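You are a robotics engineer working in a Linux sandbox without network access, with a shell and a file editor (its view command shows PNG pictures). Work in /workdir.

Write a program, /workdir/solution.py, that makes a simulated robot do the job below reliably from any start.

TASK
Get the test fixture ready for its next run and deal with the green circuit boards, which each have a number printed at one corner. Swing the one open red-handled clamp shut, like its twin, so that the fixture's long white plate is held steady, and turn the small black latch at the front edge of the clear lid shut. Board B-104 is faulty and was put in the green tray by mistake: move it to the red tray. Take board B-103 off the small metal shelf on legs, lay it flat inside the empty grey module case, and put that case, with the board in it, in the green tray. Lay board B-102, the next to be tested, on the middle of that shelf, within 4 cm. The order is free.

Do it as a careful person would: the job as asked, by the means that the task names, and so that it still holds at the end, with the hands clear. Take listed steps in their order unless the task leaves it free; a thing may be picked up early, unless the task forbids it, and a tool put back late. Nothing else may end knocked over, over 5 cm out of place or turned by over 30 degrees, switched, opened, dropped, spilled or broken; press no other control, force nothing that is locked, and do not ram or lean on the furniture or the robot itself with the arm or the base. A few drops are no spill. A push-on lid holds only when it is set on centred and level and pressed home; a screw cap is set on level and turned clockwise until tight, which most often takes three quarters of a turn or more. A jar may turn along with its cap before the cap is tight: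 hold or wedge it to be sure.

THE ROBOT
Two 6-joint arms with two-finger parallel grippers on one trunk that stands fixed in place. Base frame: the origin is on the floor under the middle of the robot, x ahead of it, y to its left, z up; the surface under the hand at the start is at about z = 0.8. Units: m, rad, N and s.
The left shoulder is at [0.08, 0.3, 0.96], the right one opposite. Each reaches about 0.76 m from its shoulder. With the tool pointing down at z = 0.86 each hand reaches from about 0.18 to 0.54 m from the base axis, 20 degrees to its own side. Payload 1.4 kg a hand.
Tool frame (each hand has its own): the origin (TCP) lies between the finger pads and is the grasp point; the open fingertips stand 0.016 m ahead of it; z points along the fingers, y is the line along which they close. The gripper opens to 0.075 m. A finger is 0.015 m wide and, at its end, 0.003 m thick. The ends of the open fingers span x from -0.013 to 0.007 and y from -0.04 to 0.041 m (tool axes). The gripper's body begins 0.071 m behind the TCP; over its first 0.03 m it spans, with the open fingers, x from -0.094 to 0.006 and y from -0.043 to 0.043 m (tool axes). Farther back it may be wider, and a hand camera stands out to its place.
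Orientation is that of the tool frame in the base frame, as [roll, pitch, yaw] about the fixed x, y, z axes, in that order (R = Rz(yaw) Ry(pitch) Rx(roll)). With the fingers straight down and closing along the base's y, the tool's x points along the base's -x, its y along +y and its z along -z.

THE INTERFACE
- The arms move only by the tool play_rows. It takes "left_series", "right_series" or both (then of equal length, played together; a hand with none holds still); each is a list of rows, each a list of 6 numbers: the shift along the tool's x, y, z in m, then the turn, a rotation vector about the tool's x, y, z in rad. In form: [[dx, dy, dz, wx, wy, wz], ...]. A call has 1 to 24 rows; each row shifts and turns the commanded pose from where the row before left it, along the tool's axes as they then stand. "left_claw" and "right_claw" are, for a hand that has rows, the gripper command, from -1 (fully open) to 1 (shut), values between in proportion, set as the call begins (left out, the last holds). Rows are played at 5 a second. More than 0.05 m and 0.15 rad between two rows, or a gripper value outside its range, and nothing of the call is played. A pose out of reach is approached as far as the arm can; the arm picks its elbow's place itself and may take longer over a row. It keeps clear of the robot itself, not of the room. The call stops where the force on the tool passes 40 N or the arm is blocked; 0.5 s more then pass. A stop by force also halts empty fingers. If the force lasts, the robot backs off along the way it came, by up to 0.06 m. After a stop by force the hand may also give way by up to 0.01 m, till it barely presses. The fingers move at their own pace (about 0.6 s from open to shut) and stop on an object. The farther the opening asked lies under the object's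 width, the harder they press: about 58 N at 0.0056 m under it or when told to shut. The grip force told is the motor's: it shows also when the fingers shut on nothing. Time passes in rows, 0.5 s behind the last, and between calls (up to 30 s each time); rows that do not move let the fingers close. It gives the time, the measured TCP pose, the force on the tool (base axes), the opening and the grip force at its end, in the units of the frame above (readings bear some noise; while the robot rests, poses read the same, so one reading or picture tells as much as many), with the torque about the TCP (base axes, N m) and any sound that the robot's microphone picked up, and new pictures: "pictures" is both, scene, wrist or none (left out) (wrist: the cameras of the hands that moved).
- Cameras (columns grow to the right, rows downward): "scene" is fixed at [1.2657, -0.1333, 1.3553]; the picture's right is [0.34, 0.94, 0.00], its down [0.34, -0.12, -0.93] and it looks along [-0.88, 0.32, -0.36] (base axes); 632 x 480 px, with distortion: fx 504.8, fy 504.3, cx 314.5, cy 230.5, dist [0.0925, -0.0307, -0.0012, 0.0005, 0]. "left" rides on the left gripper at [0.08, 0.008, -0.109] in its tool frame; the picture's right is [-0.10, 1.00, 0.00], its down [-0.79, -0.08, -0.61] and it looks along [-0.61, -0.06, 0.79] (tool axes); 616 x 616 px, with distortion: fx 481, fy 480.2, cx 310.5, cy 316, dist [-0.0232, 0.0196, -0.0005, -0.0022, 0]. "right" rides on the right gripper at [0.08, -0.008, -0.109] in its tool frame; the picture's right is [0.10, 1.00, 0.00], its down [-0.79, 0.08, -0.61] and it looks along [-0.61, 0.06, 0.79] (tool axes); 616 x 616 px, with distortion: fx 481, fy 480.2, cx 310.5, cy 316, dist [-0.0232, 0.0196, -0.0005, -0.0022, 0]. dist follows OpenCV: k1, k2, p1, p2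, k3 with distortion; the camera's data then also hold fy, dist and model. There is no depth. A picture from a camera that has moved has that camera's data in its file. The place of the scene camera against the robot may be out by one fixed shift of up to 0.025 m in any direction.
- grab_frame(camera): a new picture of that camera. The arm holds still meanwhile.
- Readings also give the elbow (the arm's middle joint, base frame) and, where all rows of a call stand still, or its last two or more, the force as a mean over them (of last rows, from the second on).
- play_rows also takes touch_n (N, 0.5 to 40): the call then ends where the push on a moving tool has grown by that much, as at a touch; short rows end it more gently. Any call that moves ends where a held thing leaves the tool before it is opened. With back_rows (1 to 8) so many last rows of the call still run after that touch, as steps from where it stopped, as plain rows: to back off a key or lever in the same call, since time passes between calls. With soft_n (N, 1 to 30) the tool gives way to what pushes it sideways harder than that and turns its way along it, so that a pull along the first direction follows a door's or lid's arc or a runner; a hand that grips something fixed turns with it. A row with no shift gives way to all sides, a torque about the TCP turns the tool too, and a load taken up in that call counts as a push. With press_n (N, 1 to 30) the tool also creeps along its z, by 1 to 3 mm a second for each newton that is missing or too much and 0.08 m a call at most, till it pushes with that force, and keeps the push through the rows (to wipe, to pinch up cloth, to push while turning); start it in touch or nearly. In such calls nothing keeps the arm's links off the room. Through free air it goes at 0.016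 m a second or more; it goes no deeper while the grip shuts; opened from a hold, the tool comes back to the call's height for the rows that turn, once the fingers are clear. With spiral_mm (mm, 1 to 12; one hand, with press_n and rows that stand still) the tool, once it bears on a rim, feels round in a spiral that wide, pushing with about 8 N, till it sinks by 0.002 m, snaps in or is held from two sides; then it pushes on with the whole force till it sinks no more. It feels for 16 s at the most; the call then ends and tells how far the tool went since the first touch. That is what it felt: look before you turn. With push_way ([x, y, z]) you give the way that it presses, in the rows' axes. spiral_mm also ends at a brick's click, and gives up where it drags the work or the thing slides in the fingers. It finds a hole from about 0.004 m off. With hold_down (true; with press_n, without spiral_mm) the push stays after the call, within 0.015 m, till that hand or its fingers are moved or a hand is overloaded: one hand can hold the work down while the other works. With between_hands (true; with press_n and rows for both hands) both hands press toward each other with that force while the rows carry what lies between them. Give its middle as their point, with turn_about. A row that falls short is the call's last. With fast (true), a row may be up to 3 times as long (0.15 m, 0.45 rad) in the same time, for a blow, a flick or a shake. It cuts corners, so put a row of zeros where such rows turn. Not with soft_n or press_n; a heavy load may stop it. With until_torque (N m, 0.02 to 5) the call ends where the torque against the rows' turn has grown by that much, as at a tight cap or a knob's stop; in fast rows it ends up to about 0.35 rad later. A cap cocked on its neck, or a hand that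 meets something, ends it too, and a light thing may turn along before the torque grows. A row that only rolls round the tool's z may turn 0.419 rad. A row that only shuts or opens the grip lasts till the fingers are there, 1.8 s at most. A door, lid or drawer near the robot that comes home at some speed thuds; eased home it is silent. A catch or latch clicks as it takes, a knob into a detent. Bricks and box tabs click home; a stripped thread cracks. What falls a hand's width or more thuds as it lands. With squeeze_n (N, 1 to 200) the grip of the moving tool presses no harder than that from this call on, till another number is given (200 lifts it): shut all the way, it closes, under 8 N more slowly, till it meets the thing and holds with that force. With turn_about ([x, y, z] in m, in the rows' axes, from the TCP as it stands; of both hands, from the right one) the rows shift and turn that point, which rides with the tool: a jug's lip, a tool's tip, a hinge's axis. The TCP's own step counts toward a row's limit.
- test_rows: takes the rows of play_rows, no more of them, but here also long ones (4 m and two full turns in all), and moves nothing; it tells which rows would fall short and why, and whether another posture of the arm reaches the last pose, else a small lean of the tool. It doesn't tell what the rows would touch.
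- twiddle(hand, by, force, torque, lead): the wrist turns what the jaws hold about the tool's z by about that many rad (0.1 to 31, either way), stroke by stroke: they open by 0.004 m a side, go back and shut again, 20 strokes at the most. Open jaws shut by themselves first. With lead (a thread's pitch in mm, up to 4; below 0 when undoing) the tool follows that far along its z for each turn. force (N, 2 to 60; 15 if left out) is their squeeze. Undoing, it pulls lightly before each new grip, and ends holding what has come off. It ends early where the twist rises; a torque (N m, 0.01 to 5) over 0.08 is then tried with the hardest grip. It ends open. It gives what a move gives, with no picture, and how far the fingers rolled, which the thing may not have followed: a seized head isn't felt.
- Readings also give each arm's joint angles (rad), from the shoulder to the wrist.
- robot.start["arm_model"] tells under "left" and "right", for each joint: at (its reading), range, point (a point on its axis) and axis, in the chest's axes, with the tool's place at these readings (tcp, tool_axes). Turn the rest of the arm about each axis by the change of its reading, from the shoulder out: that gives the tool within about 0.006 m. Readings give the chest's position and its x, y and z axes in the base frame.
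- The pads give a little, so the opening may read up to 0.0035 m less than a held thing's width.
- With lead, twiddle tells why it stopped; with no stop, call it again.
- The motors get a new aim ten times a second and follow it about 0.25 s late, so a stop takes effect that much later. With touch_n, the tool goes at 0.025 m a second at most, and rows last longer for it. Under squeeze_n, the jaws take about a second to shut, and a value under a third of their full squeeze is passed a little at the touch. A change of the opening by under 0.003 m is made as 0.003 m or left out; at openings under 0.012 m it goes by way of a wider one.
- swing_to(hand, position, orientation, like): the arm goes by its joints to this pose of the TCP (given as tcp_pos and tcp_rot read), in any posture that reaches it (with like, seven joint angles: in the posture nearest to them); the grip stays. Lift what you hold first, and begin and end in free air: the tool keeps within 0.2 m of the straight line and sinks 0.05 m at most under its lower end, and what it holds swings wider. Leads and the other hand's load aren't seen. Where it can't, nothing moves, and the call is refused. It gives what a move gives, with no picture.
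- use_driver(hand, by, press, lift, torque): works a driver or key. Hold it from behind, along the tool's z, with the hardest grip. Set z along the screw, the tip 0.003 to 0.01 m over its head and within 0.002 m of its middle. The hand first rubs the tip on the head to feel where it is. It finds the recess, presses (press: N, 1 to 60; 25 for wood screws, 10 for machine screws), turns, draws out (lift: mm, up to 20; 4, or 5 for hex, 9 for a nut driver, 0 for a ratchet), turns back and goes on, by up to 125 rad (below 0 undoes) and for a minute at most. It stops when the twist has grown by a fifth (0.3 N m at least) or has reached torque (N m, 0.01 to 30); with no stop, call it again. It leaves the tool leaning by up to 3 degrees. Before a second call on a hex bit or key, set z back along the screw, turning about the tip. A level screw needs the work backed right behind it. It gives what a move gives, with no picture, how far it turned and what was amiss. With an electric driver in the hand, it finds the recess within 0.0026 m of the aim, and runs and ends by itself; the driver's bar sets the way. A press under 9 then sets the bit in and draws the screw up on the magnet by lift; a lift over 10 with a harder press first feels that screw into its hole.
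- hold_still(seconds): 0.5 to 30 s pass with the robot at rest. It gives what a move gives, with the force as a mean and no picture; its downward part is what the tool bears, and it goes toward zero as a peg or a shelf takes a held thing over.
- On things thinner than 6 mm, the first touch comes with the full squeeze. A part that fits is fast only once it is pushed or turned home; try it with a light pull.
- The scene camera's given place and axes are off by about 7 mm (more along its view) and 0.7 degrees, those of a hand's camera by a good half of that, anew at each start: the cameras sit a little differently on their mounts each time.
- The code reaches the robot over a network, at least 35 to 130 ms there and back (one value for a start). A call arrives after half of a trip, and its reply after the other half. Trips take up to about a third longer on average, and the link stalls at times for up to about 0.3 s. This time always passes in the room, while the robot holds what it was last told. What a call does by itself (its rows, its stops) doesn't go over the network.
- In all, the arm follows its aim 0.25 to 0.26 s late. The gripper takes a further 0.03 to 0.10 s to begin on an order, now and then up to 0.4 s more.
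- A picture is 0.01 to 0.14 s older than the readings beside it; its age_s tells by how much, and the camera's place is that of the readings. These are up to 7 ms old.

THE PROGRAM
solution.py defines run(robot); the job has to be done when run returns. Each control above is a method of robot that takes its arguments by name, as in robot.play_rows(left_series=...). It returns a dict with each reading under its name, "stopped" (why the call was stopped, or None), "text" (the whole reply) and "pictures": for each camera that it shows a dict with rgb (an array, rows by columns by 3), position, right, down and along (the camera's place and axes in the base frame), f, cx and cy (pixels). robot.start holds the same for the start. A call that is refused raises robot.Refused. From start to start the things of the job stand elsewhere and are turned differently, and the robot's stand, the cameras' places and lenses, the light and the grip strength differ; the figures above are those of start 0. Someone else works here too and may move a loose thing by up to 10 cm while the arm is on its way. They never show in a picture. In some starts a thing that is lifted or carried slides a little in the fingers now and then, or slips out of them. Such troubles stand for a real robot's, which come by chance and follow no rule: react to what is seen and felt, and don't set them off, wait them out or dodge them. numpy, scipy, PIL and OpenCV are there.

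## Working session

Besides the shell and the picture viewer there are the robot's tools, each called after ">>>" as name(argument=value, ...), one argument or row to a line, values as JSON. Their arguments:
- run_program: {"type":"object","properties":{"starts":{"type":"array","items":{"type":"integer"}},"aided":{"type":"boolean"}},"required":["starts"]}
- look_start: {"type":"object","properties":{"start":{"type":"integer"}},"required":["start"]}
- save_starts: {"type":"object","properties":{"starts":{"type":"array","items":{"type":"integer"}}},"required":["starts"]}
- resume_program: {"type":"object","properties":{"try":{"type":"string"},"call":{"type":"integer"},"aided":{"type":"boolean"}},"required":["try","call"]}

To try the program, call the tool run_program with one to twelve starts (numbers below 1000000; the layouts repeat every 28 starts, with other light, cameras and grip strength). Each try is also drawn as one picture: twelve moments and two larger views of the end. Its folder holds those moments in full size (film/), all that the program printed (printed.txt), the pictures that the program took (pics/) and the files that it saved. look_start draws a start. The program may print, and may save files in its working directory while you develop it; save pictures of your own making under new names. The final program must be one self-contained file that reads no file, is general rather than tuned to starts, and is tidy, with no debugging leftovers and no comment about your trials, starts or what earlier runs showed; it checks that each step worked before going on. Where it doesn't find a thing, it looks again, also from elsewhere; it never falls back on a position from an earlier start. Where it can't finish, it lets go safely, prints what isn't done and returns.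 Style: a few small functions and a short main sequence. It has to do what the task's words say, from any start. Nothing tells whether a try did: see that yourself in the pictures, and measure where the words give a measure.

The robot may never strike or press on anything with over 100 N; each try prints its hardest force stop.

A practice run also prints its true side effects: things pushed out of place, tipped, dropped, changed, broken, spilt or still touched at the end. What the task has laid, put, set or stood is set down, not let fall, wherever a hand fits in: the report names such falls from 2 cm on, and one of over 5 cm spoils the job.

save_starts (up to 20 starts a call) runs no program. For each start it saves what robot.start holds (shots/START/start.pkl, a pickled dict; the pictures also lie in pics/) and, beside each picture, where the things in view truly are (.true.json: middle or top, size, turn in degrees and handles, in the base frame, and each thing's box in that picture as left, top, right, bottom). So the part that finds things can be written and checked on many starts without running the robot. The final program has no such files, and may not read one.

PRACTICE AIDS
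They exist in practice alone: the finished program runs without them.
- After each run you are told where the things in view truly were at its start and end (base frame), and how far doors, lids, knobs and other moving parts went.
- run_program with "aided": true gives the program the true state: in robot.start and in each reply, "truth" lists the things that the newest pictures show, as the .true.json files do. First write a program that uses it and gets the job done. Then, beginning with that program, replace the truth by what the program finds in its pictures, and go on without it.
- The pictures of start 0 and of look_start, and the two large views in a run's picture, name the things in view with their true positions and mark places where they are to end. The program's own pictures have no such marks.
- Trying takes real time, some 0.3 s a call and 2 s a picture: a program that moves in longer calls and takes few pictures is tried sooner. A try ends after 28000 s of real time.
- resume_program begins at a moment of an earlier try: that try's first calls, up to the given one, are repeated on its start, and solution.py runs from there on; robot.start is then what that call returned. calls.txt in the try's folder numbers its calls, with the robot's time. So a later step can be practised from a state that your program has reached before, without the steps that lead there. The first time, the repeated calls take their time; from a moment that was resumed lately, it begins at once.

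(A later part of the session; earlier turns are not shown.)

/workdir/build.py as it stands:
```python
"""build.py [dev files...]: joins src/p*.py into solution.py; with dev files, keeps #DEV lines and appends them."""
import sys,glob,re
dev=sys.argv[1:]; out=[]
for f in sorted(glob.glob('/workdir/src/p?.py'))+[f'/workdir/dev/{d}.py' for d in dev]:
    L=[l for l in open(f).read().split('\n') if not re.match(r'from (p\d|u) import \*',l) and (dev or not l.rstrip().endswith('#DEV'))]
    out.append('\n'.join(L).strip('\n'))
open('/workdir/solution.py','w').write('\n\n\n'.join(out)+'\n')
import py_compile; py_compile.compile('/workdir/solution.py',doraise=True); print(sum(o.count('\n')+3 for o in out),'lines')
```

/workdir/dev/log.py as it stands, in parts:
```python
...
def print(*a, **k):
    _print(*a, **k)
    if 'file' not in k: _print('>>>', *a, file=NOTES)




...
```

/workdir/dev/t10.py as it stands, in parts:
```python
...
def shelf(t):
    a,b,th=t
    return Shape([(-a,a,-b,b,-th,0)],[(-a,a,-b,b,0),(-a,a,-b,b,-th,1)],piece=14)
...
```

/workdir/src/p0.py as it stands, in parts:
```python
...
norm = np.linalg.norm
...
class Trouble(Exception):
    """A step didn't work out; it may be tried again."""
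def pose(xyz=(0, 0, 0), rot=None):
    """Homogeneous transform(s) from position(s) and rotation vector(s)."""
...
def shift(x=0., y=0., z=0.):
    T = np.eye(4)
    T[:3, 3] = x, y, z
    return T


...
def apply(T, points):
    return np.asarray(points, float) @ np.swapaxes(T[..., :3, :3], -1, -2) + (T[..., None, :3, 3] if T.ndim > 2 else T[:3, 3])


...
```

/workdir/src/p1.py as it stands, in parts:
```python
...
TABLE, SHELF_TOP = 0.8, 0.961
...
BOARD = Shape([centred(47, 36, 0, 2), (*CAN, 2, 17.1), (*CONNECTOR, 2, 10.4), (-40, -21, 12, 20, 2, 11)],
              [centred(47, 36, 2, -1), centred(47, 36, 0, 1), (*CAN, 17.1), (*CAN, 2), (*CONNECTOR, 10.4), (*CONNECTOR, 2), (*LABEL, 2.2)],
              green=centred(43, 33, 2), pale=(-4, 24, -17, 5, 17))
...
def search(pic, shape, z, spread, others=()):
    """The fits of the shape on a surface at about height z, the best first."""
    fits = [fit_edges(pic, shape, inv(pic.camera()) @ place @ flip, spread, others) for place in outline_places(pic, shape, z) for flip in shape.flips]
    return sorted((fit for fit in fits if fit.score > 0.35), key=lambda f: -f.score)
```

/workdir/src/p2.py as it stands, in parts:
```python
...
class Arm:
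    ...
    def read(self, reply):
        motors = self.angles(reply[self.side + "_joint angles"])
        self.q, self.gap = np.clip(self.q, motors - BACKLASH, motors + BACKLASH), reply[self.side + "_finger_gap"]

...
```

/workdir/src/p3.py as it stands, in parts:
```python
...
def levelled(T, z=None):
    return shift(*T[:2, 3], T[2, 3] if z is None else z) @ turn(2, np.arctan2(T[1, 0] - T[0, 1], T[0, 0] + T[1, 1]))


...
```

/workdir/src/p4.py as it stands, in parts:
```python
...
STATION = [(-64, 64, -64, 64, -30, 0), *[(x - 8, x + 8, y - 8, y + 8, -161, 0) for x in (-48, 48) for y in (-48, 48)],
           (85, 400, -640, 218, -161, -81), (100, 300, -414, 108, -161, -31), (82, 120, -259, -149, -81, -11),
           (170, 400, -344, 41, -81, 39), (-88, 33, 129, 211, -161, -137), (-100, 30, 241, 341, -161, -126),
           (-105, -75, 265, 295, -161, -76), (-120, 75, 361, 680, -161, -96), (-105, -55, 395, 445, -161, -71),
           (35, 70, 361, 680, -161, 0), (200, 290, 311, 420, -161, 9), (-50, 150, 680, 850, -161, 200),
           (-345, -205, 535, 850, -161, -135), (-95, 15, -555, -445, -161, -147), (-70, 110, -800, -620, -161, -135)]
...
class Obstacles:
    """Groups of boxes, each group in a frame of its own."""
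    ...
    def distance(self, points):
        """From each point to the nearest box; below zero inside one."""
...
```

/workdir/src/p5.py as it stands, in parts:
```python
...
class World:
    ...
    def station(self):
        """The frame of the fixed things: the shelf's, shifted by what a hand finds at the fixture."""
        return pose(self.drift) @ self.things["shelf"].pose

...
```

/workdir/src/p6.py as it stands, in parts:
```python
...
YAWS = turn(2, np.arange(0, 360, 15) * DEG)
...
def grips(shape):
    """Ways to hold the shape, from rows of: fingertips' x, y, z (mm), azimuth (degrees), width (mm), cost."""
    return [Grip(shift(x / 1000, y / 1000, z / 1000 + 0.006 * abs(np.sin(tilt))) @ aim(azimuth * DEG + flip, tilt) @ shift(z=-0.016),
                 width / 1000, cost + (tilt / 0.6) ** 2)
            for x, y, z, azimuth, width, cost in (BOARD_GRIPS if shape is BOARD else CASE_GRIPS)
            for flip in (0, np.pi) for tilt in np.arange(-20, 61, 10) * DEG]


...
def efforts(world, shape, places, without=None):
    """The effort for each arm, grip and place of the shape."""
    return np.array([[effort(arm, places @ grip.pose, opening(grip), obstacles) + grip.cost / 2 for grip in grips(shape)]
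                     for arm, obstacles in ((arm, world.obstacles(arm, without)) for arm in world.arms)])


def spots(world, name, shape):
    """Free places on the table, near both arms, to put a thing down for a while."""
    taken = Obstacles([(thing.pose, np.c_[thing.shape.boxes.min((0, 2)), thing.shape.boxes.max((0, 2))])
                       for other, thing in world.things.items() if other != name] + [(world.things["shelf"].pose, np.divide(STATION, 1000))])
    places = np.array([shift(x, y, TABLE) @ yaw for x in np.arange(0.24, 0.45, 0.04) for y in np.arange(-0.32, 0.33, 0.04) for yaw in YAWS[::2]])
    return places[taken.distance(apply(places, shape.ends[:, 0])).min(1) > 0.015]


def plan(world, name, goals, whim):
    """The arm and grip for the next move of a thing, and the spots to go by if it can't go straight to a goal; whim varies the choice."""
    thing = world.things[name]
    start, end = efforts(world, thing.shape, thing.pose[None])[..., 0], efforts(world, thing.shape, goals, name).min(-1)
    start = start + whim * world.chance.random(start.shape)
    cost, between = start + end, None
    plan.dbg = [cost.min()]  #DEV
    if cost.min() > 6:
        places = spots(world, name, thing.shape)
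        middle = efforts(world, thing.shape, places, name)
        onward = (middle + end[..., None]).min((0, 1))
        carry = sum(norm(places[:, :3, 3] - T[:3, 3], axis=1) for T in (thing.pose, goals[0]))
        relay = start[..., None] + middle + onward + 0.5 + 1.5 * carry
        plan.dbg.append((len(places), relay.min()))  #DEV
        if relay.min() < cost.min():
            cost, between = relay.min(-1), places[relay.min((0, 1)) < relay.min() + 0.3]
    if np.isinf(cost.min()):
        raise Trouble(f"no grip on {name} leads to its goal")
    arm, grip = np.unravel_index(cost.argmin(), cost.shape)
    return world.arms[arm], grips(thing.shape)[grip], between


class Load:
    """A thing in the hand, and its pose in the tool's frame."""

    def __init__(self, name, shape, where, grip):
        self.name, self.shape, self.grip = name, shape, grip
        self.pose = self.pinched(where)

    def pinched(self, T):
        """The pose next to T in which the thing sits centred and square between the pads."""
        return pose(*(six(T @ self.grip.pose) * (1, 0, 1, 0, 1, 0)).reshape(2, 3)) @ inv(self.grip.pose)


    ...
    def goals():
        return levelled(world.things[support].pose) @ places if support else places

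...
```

```bash
cd /workdir; cat > dev/ed.py <<'E'
def sub(f,a,b):
    f=f if '/' in f else f'/workdir/src/{f}.py'; p=open(f).read(); assert p.count(a)==1,(f,a,p.count(a)); open(f,'w').write(p.replace(a,b))
def cut(f,a,b,new):
    f=f if '/' in f else f'/workdir/src/{f}.py'; p=open(f).read(); i=p.index(a); j=p.index(b,i) if b else len(p); open(f,'w').write(p[:i]+new+p[j:])
E
PYTHONPATH=dev python3 - <<'E'
from ed import *
sub('p6','z / 1000 + 0.006 * abs(np.sin(tilt)))','z / 1000 + 0.006 * abs(np.sin(tilt)) + 0.013 * max(tilt - 0.9, 0))')
sub('p6','np.arange(-20, 61, 10)','np.arange(-20, 71, 10)')
cut('p6','def spots','class Load','''def spots(world, name, shape):
    """Free places to put a thing down for a while: on the table near both arms or, for a board, on the empty shelf."""
    others = [thing for other, thing in world.things.items() if other not in (name, "shelf")]
    taken = Obstacles([(thing.pose, np.c_[thing.shape.boxes.min((0, 2)), thing.shape.boxes.max((0, 2))]) for thing in others]
                      + [(world.station(), np.divide(STATION, 1000))])
    places = np.array([shift(x, y, TABLE) @ yaw for x in np.arange(0.24, 0.45, 0.04) for y in np.arange(-0.32, 0.33, 0.04) for yaw in YAWS[::2]])
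    places = list(places[taken.distance(apply(places, shape.ends[:, 0])).min(1) > 0.015])
    if shape is BOARD and all(thing.height < SHELF_TOP - 0.02 for thing in others):
        places += [levelled(world.station()) @ shift(-0.022, y) @ yaw for y in (-0.02, 0.02) for yaw in YAWS[::2]]
    return np.array(places)


def plan(world, name, goals, whim):
    """The arm and grip for the next move of a thing, and the spots to go by if it can't go straight to a goal; whim varies the choice."""
    thing = world.things[name]
    start, end = efforts(world, thing.shape, thing.pose[None])[..., 0], efforts(world, thing.shape, goals, name).min(-1)
    start, rest = start + whim * world.chance.random(start.shape), end
    if (start + end).min() > 6:
        places = spots(world, name, thing.shape)
        middle = efforts(world, thing.shape, places, name)
        detour = 0.5 + 1.5 * sum(norm(places[:, :3, 3] - T[:3, 3], axis=1) for T in (thing.pose, goals[0]))
        for _ in range(2):
            via = middle + detour + (middle + rest[..., None]).min((0, 1))
            rest = np.minimum(end, via.min(-1))
    best = np.unravel_index((start + rest).argmin(), start.shape)
    plan.dbg = [start[best], rest[best], end[best]]  #DEV
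    if np.isinf(start[best] + rest[best]):
        raise Trouble("no grip leads to its goal")
    return world.arms[best[0]], grips(thing.shape)[best[1]], places[via[best] < rest[best] + 0.3] if rest[best] < end[best] else None


''')
E
timeout 570 ./py dev/mock.py 0 0 8 10 1 19 17 18
```

```text
8 OK 212 12s 104:r46/50 103:l46/70R 103:l46/50 ase:r26/20 102:l46/50 ease 1.1 All done.
10 OK 213 12s 104:l46/50 103:l46/60R 103:l46/50 ase:r26/20 102:l46/50 ease 0.8 All done.
1 OK 212 11s 104:r46/50 103:l58/50R 103:l46/20 ase:r26/20 102:l46/50 ease 0.8 All done.
19 OK 232 13s 104:r46/40 103:l58/50R 103:r46/20 ase:r3/20 102:l46/10R 102:l46/50 ease 1.0 All done.
17 OK 187 12s 104:r46/10 103:l46/50 ase:r3/10 102:r46/50 ease 0.8 All done.
18 OK 193 9s 104:r46/50 103:l46/50 ase:r3/20 102:l46/50 ease 0.9 All done.
```

```bash
cd /workdir; timeout 570 ./py dev/mock.py 1 1 0 1 2 3 4 5 6 7 8 9 10 11 12 13 | cut -d' ' -f1-4,5- | sed 's/ 104:.* ease [0-9.]*//' | cut -c1-330
```

```text
0 OK 205 12s (moved green tray)|(slip B-102)|(fall B-102 0.040)|B-102: left the tool|All done.
1 OK 238 13s (moved red tray)|All done.
2 OK 206 12s (moved green tray)|All done.
3 OK 227 11s (slip B-103)|(fall B-103 0.102)|B-103: left the tool|(moved case)|(moved red tray)|All done.
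4 OK 201 13s (moved red tray)|(moved green tray)|All done.
5 OK 206 12s (moved B-102)|All done.
6 OK 230 13s (slip B-104)|(fall B-104 0.052)|B-104: left the tool|All done.
7 OK 213 12s (moved red tray)|(slip B-102)|(fall B-102 0.004)|B-102: left the tool|All done.
8 OK 267 13s (moved red tray)|(slip B-104)|(fall B-104 0.050)|B-104: left the tool|(slip B-103)|B-103: the grip missed|All done.
9 OK 209 13s (moved B-102)|(slip B-103)|(fall B-103 0.004)|B-103: left the tool|All done.
10 OK 217 10s (moved green tray)|(moved red tray)|All done.
11 OK 234 14s (moved green tray)|All done.
12 OK 224 12s (slip B-103)|(fall B-103 0.047)|B-103: left the tool|(slip B-102)|(fall B-102 0.037)|B-102: left the tool|(moved green tray)|All done.
13 OK 205 10s (moved red tray)|(slip B-102)|(fall B-102 0.046)|B-102: left the tool|All done.
```

```bash
cd /workdir; python3 build.py log; cat > dev/sum.py <<'E'
"""sum.py run [pattern]: the gist of a run's notes"""
import sys,glob,re
pat=sys.argv[2] if len(sys.argv)>2 else r'PLAN|>>>|MOVED|STOPPED|real'
for f in sorted(glob.glob(f'/workdir/runs/{sys.argv[1]}*/notes.txt')):
    print('==',f.split('/')[-2])
    for l in open(f):
        if re.search(pat,l): print(re.sub(r' +',' ',l.rstrip()).replace('[ ','[')[:int(sys.argv[3]) if len(sys.argv)>3 else 170])
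E
```

```text
1343 lines
```

>>> run_program(
  starts=[0,8,17],
  aided=true,
)

```text
start 0: the program ran to its end; ended at 538 s after 340 calls; force stops 0; side effects: none; picture: runs/015_start0/film.png
truly, at the start (base frame, m): console-side clamp lever middle [0.78, 0.391, 0.932], turned to 58.0 degrees (shut 0.0, open 58.0); lid latch middle [0.677, -0.066, 0.936], turned to 90.0 degrees (shut 0.0, open 90.0); circuit board middle [0.4, -0.03, 0.813], turned 90.0 degrees; circuit board middle [0.605, 0.225, 0.97], turned -19.0 degrees; grey module case middle [0.417, 0.193, 0.807], turned -50.0 degrees; green tray top [0.4, -0.03, 0.803], turned 90.0 degrees; circuit board middle [0.279, 0.175, 0.809], turned 115.0 degrees; pick-off shelf top [0.59, 0.226, 0.961], turned 90.0 degrees; reject tray middle [0.321, 0.405, 0.811], turned 18.0 degrees; grey case cover middle [0.55, -0.285, 0.806], turned 94.0 degrees; electronics module middle [0.562, 0.385, 0.81], turned 93.0 degrees; module cover middle [0.57, 0.385, 0.818], turned 93.0 degrees; programming plug middle [0.5, 0.495, 0.847], turned 90.0 degrees; programming lead middle [0.622, 0.423, 0.813]; flash button middle [0.502, 0.548, 0.835], slid to -0.0 (shut 0.0, open 0.004); pass tray middle [0.4, -0.03, 0.811], turned 90.0 degrees
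truly, at the end (base frame, m): console-side clamp lever middle [0.78, 0.343, 0.955], turned to -0.0 degrees (shut 0.0, open 58.0); lid latch middle [0.677, -0.065, 0.936], turned to -0.0 degrees (shut 0.0, open 90.0); circuit board middle [0.325, 0.404, 0.813], turned 167.0 degrees; circuit board middle [0.399, -0.032, 0.815], turned 180.0 degrees; grey module case middle [0.406, -0.032, 0.811], turned -90.0 degrees; green tray top [0.4, -0.03, 0.803], turned 90.0 degrees; circuit board middle [0.589, 0.214, 0.97], turned 165.0 degrees; pick-off shelf top [0.59, 0.226, 0.961], turned 90.0 degrees; reject tray middle [0.321, 0.405, 0.811], turned 18.0 degrees; programming plug middle [0.5, 0.495, 0.847], turned 90.0 degrees; flash button middle [0.502, 0.548, 0.835], slid to -0.0 (shut 0.0, open 0.004); emergency stop button middle [0.51, 0.635, 0.886], slid to 0.0 (shut 0.0, open 0.008); module cover middle [0.57, 0.385, 0.818], turned 93.0 degrees; grey case cover middle [0.55, -0.285, 0.806], turned 94.0 degrees; board tray middle [0.57, -0.545, 0.811], turned 90.0 degrees; module cover middle [0.32, 0.8, 0.818], turned 90.0 degrees
truly, parts that move: console-side clamp lever turns from 0 (shut) to 58 (open) degrees: 58 at the start, -0 to 58 on the way, -0 at the end; lid latch turns from 0 (shut) to 90 (open) degrees: 90 at the start, -0 to 90 on the way, -0 at the end; flash button slides from 0 (shut) to 4 (open) mm: -0 at the start, -0 to -0 on the way, -0 at the end; emergency stop button slides from 0 (shut) to 8 (open) mm: 0 at the start, 0 to 0 on the way, 0 at the end; console-side clamp arm turns from 0 (shut) to 90 (open) degrees: 88 at the start, 0 to 88 on the way, 0 at the end; reset button slides from 0 (shut) to 4 (open) mm: -0 at the start, -0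 to -0 on the way, -0 at the end; sprung pressure fingers slides from 0 (shut) to 3 (open) mm: 1.4 at the start, 1.4 to 1.4 on the way, 1.4 at the end; acrylic fixture lid turns from 0 (shut) to 72 (open) degrees: -0 at the start, -0 to -0 on the way, -0 at the end
B-103: it doesn't go down into its place
All done.

start 8: the program ran to its end; ended at 923 s after 576 calls; force stops 0; side effects: none; picture: runs/015_start8/film.png
truly, at the start (base frame, m): console-side clamp lever middle [0.83, 0.241, 0.932], turned to 58.0 degrees (shut 0.0, open 58.0); lid latch middle [0.727, -0.216, 0.936], turned to 90.0 degrees (shut 0.0, open 90.0); circuit board middle [0.45, -0.18, 0.813], turned 90.0 degrees; red tray top [0.394, 0.271, 0.803], turned 50.0 degrees; circuit board middle [0.662, 0.076, 0.97], turned 108.0 degrees; grey module case middle [0.493, -0.007, 0.807], turned 125.0 degrees; green tray top [0.45, -0.18, 0.803], turned 90.0 degrees; circuit board middle [0.323, -0.003, 0.809], turned -44.0 degrees; pick-off shelf top [0.64, 0.076, 0.961], turned 90.0 degrees; reject tray middle [0.394, 0.271, 0.811], turned 50.0 degrees; pass tray middle [0.45, -0.18, 0.811], turned 90.0 degrees; programming plug middle [0.55, 0.345, 0.847], turned 90.0 degrees; flash button middle [0.552, 0.398, 0.835], slid to -0.0 (shut 0.0, open 0.004); electronics module middle [0.612, 0.235, 0.81], turned 93.0 degrees; module cover middle [0.62, 0.235, 0.818], turned 93.0 degrees; emergency stop button middle [0.56, 0.485, 0.886], slid to 0.0 (shut 0.0, open 0.008)
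truly, at the end (base frame, m): console-side clamp lever middle [0.83, 0.193, 0.955], turned to -0.0 degrees (shut 0.0, open 58.0); lid latch middle [0.727, -0.215, 0.936], turned to -0.0 degrees (shut 0.0, open 90.0); circuit board middle [0.395, 0.267, 0.813], turned 110.0 degrees; circuit board middle [0.462, -0.181, 0.815], turned 0.0 degrees; grey module case middle [0.454, -0.18, 0.811], turned 90.0 degrees; green tray top [0.45, -0.18, 0.803], turned 90.0 degrees; circuit board middle [0.638, 0.064, 0.97], turned 75.0 degrees; pick-off shelf top [0.64, 0.076, 0.961], turned 90.0 degrees; reject tray middle [0.394, 0.271, 0.811], turned 50.0 degrees; module cover middle [0.37, 0.65, 0.818], turned 90.0 degrees; electronics module middle [0.362, 0.65, 0.81], turned 90.0 degrees; emergency stop button middle [0.56, 0.485, 0.886], slid to 0.0 (shut 0.0, open 0.008); programming plug middle [0.55, 0.345, 0.847], turned 90.0 degrees; flash button middle [0.552, 0.398, 0.835], slid to -0.0 (shut 0.0, open 0.004); pass tray middle [0.45, -0.18, 0.811], turned 90.0 degrees; reset button middle [0.555, 0.575, 0.867], slid to -0.0 (shut 0.0, open 0.004)
truly, parts that move: console-side clamp lever turns from 0 (shut) to 58 (open) degrees: 58 at the start, -0 to 58 on the way, -0 at the end; lid latch turns from 0 (shut) to 90 (open) degrees: 90 at the start, -0 to 90 on the way, -0 at the end; flash button slides from 0 (shut) to 4 (open) mm: -0 at the start, -0 to -0 on the way, -0 at the end; emergency stop button slides from 0 (shut) to 8 (open) mm: 0 at the start, 0 to 0 on the way, 0 at the end; reset button slides from 0 (shut) to 4 (open) mm: -0 at the start, -0 to -0 on the way, -0 at the end; console-side clamp arm turns from 0 (shut) to 90 (open) degrees: 88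 at the start, 0 to 88 on the way, 0 at the end; sprung pressure fingers slides from 0 (shut) to 3 (open) mm: 1.4 at the start, 1.4 to 1.4 on the way, 1.4 at the end; acrylic fixture lid turns from 0 (shut) to 72 (open) degrees: -0 at the start, -0 to -0 on the way, -0 at the end
B-104: the goal is out of reach with this grip
B-104: the goal is out of reach with this grip
B-104: the goal is out of reach with this grip
B-104: the goal is out of reach with this grip
B-104: the goal is out of reach with this grip
B-104: the goal is out of reach with this grip
B-104: the goal is out of reach with this grip
B-104: the goal is out of reach with this grip
B-104: the goal is out of reach with this grip
B-104: the goal is out of reach with this grip
B-103: the goal is out of reach with this grip
B-103: the goal is out of reach with this grip
B-103: the goal is out of reach with this grip
B-103: it is no longer where it was
B-103: the goal is out of reach with this grip
B-103: the goal is out of reach with this grip
B-103: no grip leads to its goal
B-103: the case is no longer where it was
B-103: the case is no longer where it was
B-104: the goal is out of reach with this grip
All done.

start 17: the program ran to its end; ended at 841 s after 502 calls; force stops 0; side effects: none; picture: runs/015_start17/film.png
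truly, at the start (base frame, m): console-side clamp lever middle [0.78, 0.191, 0.932], turned to 58.0 degrees (shut 0.0, open 58.0); lid latch middle [0.677, -0.266, 0.936], turned to 90.0 degrees (shut 0.0, open 90.0); circuit board middle [0.4, -0.23, 0.813], turned 90.0 degrees; circuit board middle [0.608, 0.003, 0.97], turned 81.0 degrees; grey module case middle [0.424, -0.053, 0.807], turned -89.0 degrees; green tray top [0.4, -0.23, 0.803], turned 90.0 degrees; circuit board middle [0.253, -0.064, 0.809], turned -166.0 degrees; pick-off shelf top [0.59, 0.026, 0.961], turned 90.0 degrees; pass tray middle [0.4, -0.23, 0.811], turned 90.0 degrees; programming plug middle [0.5, 0.295, 0.847], turned 90.0 degrees; flash button middle [0.502, 0.348, 0.835], slid to -0.0 (shut 0.0, open 0.004); emergency stop button middle [0.51, 0.435, 0.886], slid to 0.0 (shut 0.0, open 0.008); electronics module middle [0.562, 0.185, 0.81], turned 93.0 degrees; module cover middle [0.57, 0.185, 0.818], turned 93.0 degrees; reject tray middle [0.284, 0.107, 0.811], turned -17.0 degrees; reset button middle [0.505, 0.525, 0.867], slid to -0.0 (shut 0.0, open 0.004)
truly, at the end (base frame, m): console-side clamp lever middle [0.78, 0.143, 0.955], turned to -0.0 degrees (shut 0.0, open 58.0); lid latch middle [0.677, -0.265, 0.936], turned to -0.0 degrees (shut 0.0, open 90.0); circuit board middle [0.291, 0.109, 0.813], turned 148.0 degrees; circuit board middle [0.397, -0.23, 0.815], turned -30.0 degrees; grey module case middle [0.406, -0.234, 0.811], turned -120.0 degrees; green tray top [0.4, -0.23, 0.803], turned 90.0 degrees; circuit board middle [0.575, 0.029, 0.97], turned -135.0 degrees; pick-off shelf top [0.59, 0.026, 0.961], turned 90.0 degrees; module cover middle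 [0.32, 0.6, 0.818], turned 90.0 degrees; electronics module middle [0.312, 0.6, 0.81], turned 90.0 degrees; emergency stop button middle [0.51, 0.435, 0.886], slid to 0.0 (shut 0.0, open 0.008); pass tray middle [0.4, -0.23, 0.811], turned 90.0 degrees; reset button middle [0.505, 0.525, 0.867], slid to -0.0 (shut 0.0, open 0.004); flash button middle [0.502, 0.348, 0.835], slid to -0.0 (shut 0.0, open 0.004); programming plug middle [0.5, 0.295, 0.847], turned 90.0 degrees; start button middle [0.505, 0.565, 0.867], slid to -0.0 (shut 0.0, open 0.004)
truly, parts that move: console-side clamp lever turns from 0 (shut) to 58 (open) degrees: 58 at the start, -0 to 58 on the way, -0 at the end; lid latch turns from 0 (shut) to 90 (open) degrees: 90 at the start, -0 to 90 on the way, -0 at the end; flash button slides from 0 (shut) to 4 (open) mm: -0 at the start, -0 to -0 on the way, -0 at the end; emergency stop button slides from 0 (shut) to 8 (open) mm: 0 at the start, 0 to 0 on the way, 0 at the end; reset button slides from 0 (shut) to 4 (open) mm: -0 at the start, -0 to -0 on the way, -0 at the end; start button slides from 0 (shut) to 4 (open) mm: -0 at the start, -0 to -0 on the way, -0 at the end; console-side clamp arm turns from 0 (shut) to 90 (open) degrees: 88 at the start, 0 to 88 on the way, 0 at the end; sprung pressure fingers slides from 0 (shut) to 3 (open) mm: 1.4 at the start, 1.4 to 1.4 on the way, 1.4 at the end
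B-104: it is no longer where it was
B-103: the goal is out of reach with this grip
B-103: the goal is out of reach with this grip
B-103: the goal is out of reach with this grip
All done.
```

```bash
cd /workdir; python3 dev/sum.py 015_start8 'PLAN|>>>|MOVED|STOPPED|real' | uniq | head -40; python3 dev/sum.py 015_start8 'held|look#|gripped' | sed -n 2,16p
```

```text
== 015_start8
[50] MOVED B-104 [-3.7 -2.3 0.9]
[50] PLAN B-104 right 0.0458 50 False [1.7 1.9 1.9]
>>> B-104: the goal is out of reach with this grip
[79] MOVED B-103 [29.4 17.5 -1.4]
[79] PLAN B-103 left 0.0458 60 True [2.9 6.3 inf]
[120] MOVED B-103 [-28.7 -2.6 -2.9]
[120] PLAN B-103 left 0.0458 50 False [1.7 1.6 1.6]
>>> B-103: the goal is out of reach with this grip
[147] MOVED B-103 [-10.5 2.5 0.8]
[147] PLAN B-103 left 0.0458 50 False [1.8 1.6 1.6]
>>> B-103: the goal is out of reach with this grip
[169] MOVED B-103 [-5.1 1.6 -0.6]
[169] PLAN B-103 left 0.0458 50 False [2.3 1.6 1.6]
>>> B-103: the goal is out of reach with this grip
[193] PLAN B-103 left 0.0458 50 False [3.2 1.6 1.6]
>>> B-103: it is no longer where it was
[199] MOVED B-103 [42.7 -18. -0.5]
[199] PLAN B-103 left 0.0458 50 False [6.8 1.6 1.6]
>>> B-103: the goal is out of reach with this grip
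[224] PLAN B-103 left 0.0458 50 False [2.8 1.6 1.6]
>>> B-103: the goal is out of reach with this grip
[254] MOVED case [7.5 -5. 11.2]
[256] MOVED B-103 [-3.6 0.3 -6.6]
>>> B-103: no grip leads to its goal
[258] MOVED case [-14.1 15.5 -0.6]
[260] MOVED B-103 [1.8 0.6 5.3]
[260] PLAN B-103 left 0.0458 50 False [3.2 1.6 1.6]
>>> B-103: the case is no longer where it was
[294] MOVED case [-2.6 0.1 3.2]
[294] PLAN B-103 left 0.0458 30 False [2.2 1.1 1.1]
>>> B-103: the case is no longer where it was
[375] PLAN B-104 right 0.0458 50 False [1.7 1.9 1.9]
>>> B-104: the goal is out of reach with this grip
[401] MOVED B-104 [-1.1 -5.1 -2. ]
[401] PLAN B-104 left 0.0582 50 False [2.9 2.2 2.2]
[416] MOVED red tray [1.1 -4. 0.1]
[427] MOVED red tray [-1.3 5.5 0.9]
[484] PLAN B-103 left 0.0458 40 False [1.2 1.5 1.5]
[526] PLAN case right 0.026 20 False [0.7 0.7 0.7]
[44] look#20 r case | case 0.58/0.69[-10.9 -2. 1.3]-0.3
[47] look#21 l red tray | red tray 0.62/0.47[-11.6 0.2 0. ]0.5
[50] look#22 r B-104 | green tray 0.69/0.38[-11.7 -3.1 0. ]-0.2 | case 0.54/0.35[-11.1 -3.3 0.6]-0.5 | B-104 0.69/0.62[-11.7 -2.9 0.3]-0.2
[53] look#23 r B-104 | green tray 0.83/0.31[-11.3 -2. 0. ]-0.3 | B-104 0.67/0.48[-11.5 -1.9 0.6]-0.2
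[59] gripped 45.2 45.8
[61] held 0.59/0.27 [0.8 -0.1 -1.3]
[61] look#24 r None | HELD tilt 4.9 [-13.1 -2.3 0.4]0.2 tilt1
[62] held 0.59/0.27 [0. -0. -0.]
[62] look#25 r None | HELD tilt 4.9 [-13.1 -2.3 0.4]0.2 tilt1
[63] held 0.57/0.28 [0.3 -0. -0.5]
[63] look#26 r None | HELD tilt 5.0 [-13.6 -2.3 0.5]0.3 tilt1
[64] held 0.59/0.27 [-0.3 0. 0.6]
[64] look#27 r None | HELD tilt 4.9 [-13. -2.3 0.4]0.2 tilt1
[65] held 0.60/0.27 [0.1 -0. -0.1]
[65] look#28 r None | HELD tilt 4.9 [-13.1 -2.3 0.4]0.2 tilt1
```

```bash
cd /workdir; python3 dev/sum.py 015_start17; python3 dev/sum.py 015_start0
```

```text
== 015_start17
[48] MOVED B-104 [-3.1 3.5 1.5]
[48] PLAN B-104 right 0.0458 10 False [0.6 0.7 0.7]
[51] MOVED B-104 [21.7 -22.3 -0.7]
>>> B-104: it is no longer where it was
[55] PLAN B-104 right 0.0458 20 False [0.9 0.7 0.7]
[80] MOVED B-103 [25. -15.8 0.2]
[80] PLAN B-103 left 0.0458 50 False [2.4 1.6 1.6]
>>> B-103: the goal is out of reach with this grip
[112] MOVED B-103 [-27.5 17. 1.4]
[112] PLAN B-103 left 0.0458 40 False [1.9 1.2 1.2]
>>> B-103: the goal is out of reach with this grip
[159] PLAN B-103 left 0.0458 50 False [2.2 1.6 1.6]
>>> B-103: the goal is out of reach with this grip
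[184] PLAN B-103 left 0.0458 40 False [2.8 1.2 1.2]
[212] PLAN case right 0.0032 10 False [0.9 0.9 0.9]
[237] MOVED green tray [3.4 3.6 0.1]
[301] PLAN B-102 right 0.0458 10 True [0.6 5.2 inf]
[322] PLAN B-102 left 0.0458 50 False [1.7 1.8 1.8]
[347] MOVED B-102 [-17.8 17. -1.1]
[347] PLAN B-102 left 0.0458 50 False [1.7 1.8 1.8]
[365] MOVED B-102 [-22.7 23.8 -1. ]
[365] PLAN B-102 left 0.0458 50 False [1.7 1.8 1.8]
[395] MOVED B-102 [-27.3 28. -0.8]
[395] PLAN B-102 left 0.0458 50 False [1.7 1.8 1.8]
[413] MOVED B-102 [-23.2 24.7 -0.4]
[413] PLAN B-102 left 0.0458 50 False [1.7 1.8 1.8]
[437] MOVED B-102 [-18.2 19.2 1.1]
[437] PLAN B-102 left 0.0458 50 False [1.7 1.8 1.8]
[462] MOVED B-102 [-21.5 21.2 -2.7]
[462] PLAN B-102 left 0.0458 50 False [1.7 1.8 1.8]
[480] MOVED B-102 [-18.9 17.9 -0.9]
[480] PLAN B-102 left 0.0458 50 False [1.7 1.8 1.8]
>>> All done.
[502] real 664 sim 841
== 015_start0
[49] MOVED B-104 [2.5 1.8 1.3]
[49] PLAN B-104 left 0.0458 20 False [0.8 0.8 0.8]
[80] MOVED B-103 [17.7 13.2 0.9]
[80] PLAN B-103 left 0.0582 40 True [2.6 4.7 inf]
[108] PLAN B-103 left 0.0458 10 False [0.8 0.7 0.7]
>>> B-103: it doesn't go down into its place
[188] PLAN B-103 left 0.0458 10 False [0.9 0.7 0.7]
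[234] PLAN case left 0.0032 10 False [0.9 1.1 1.1]
[319] PLAN B-102 left 0.0582 40 False [2.1 1.9 1.9]
>>> All done.
[340] real 436 sim 538
```

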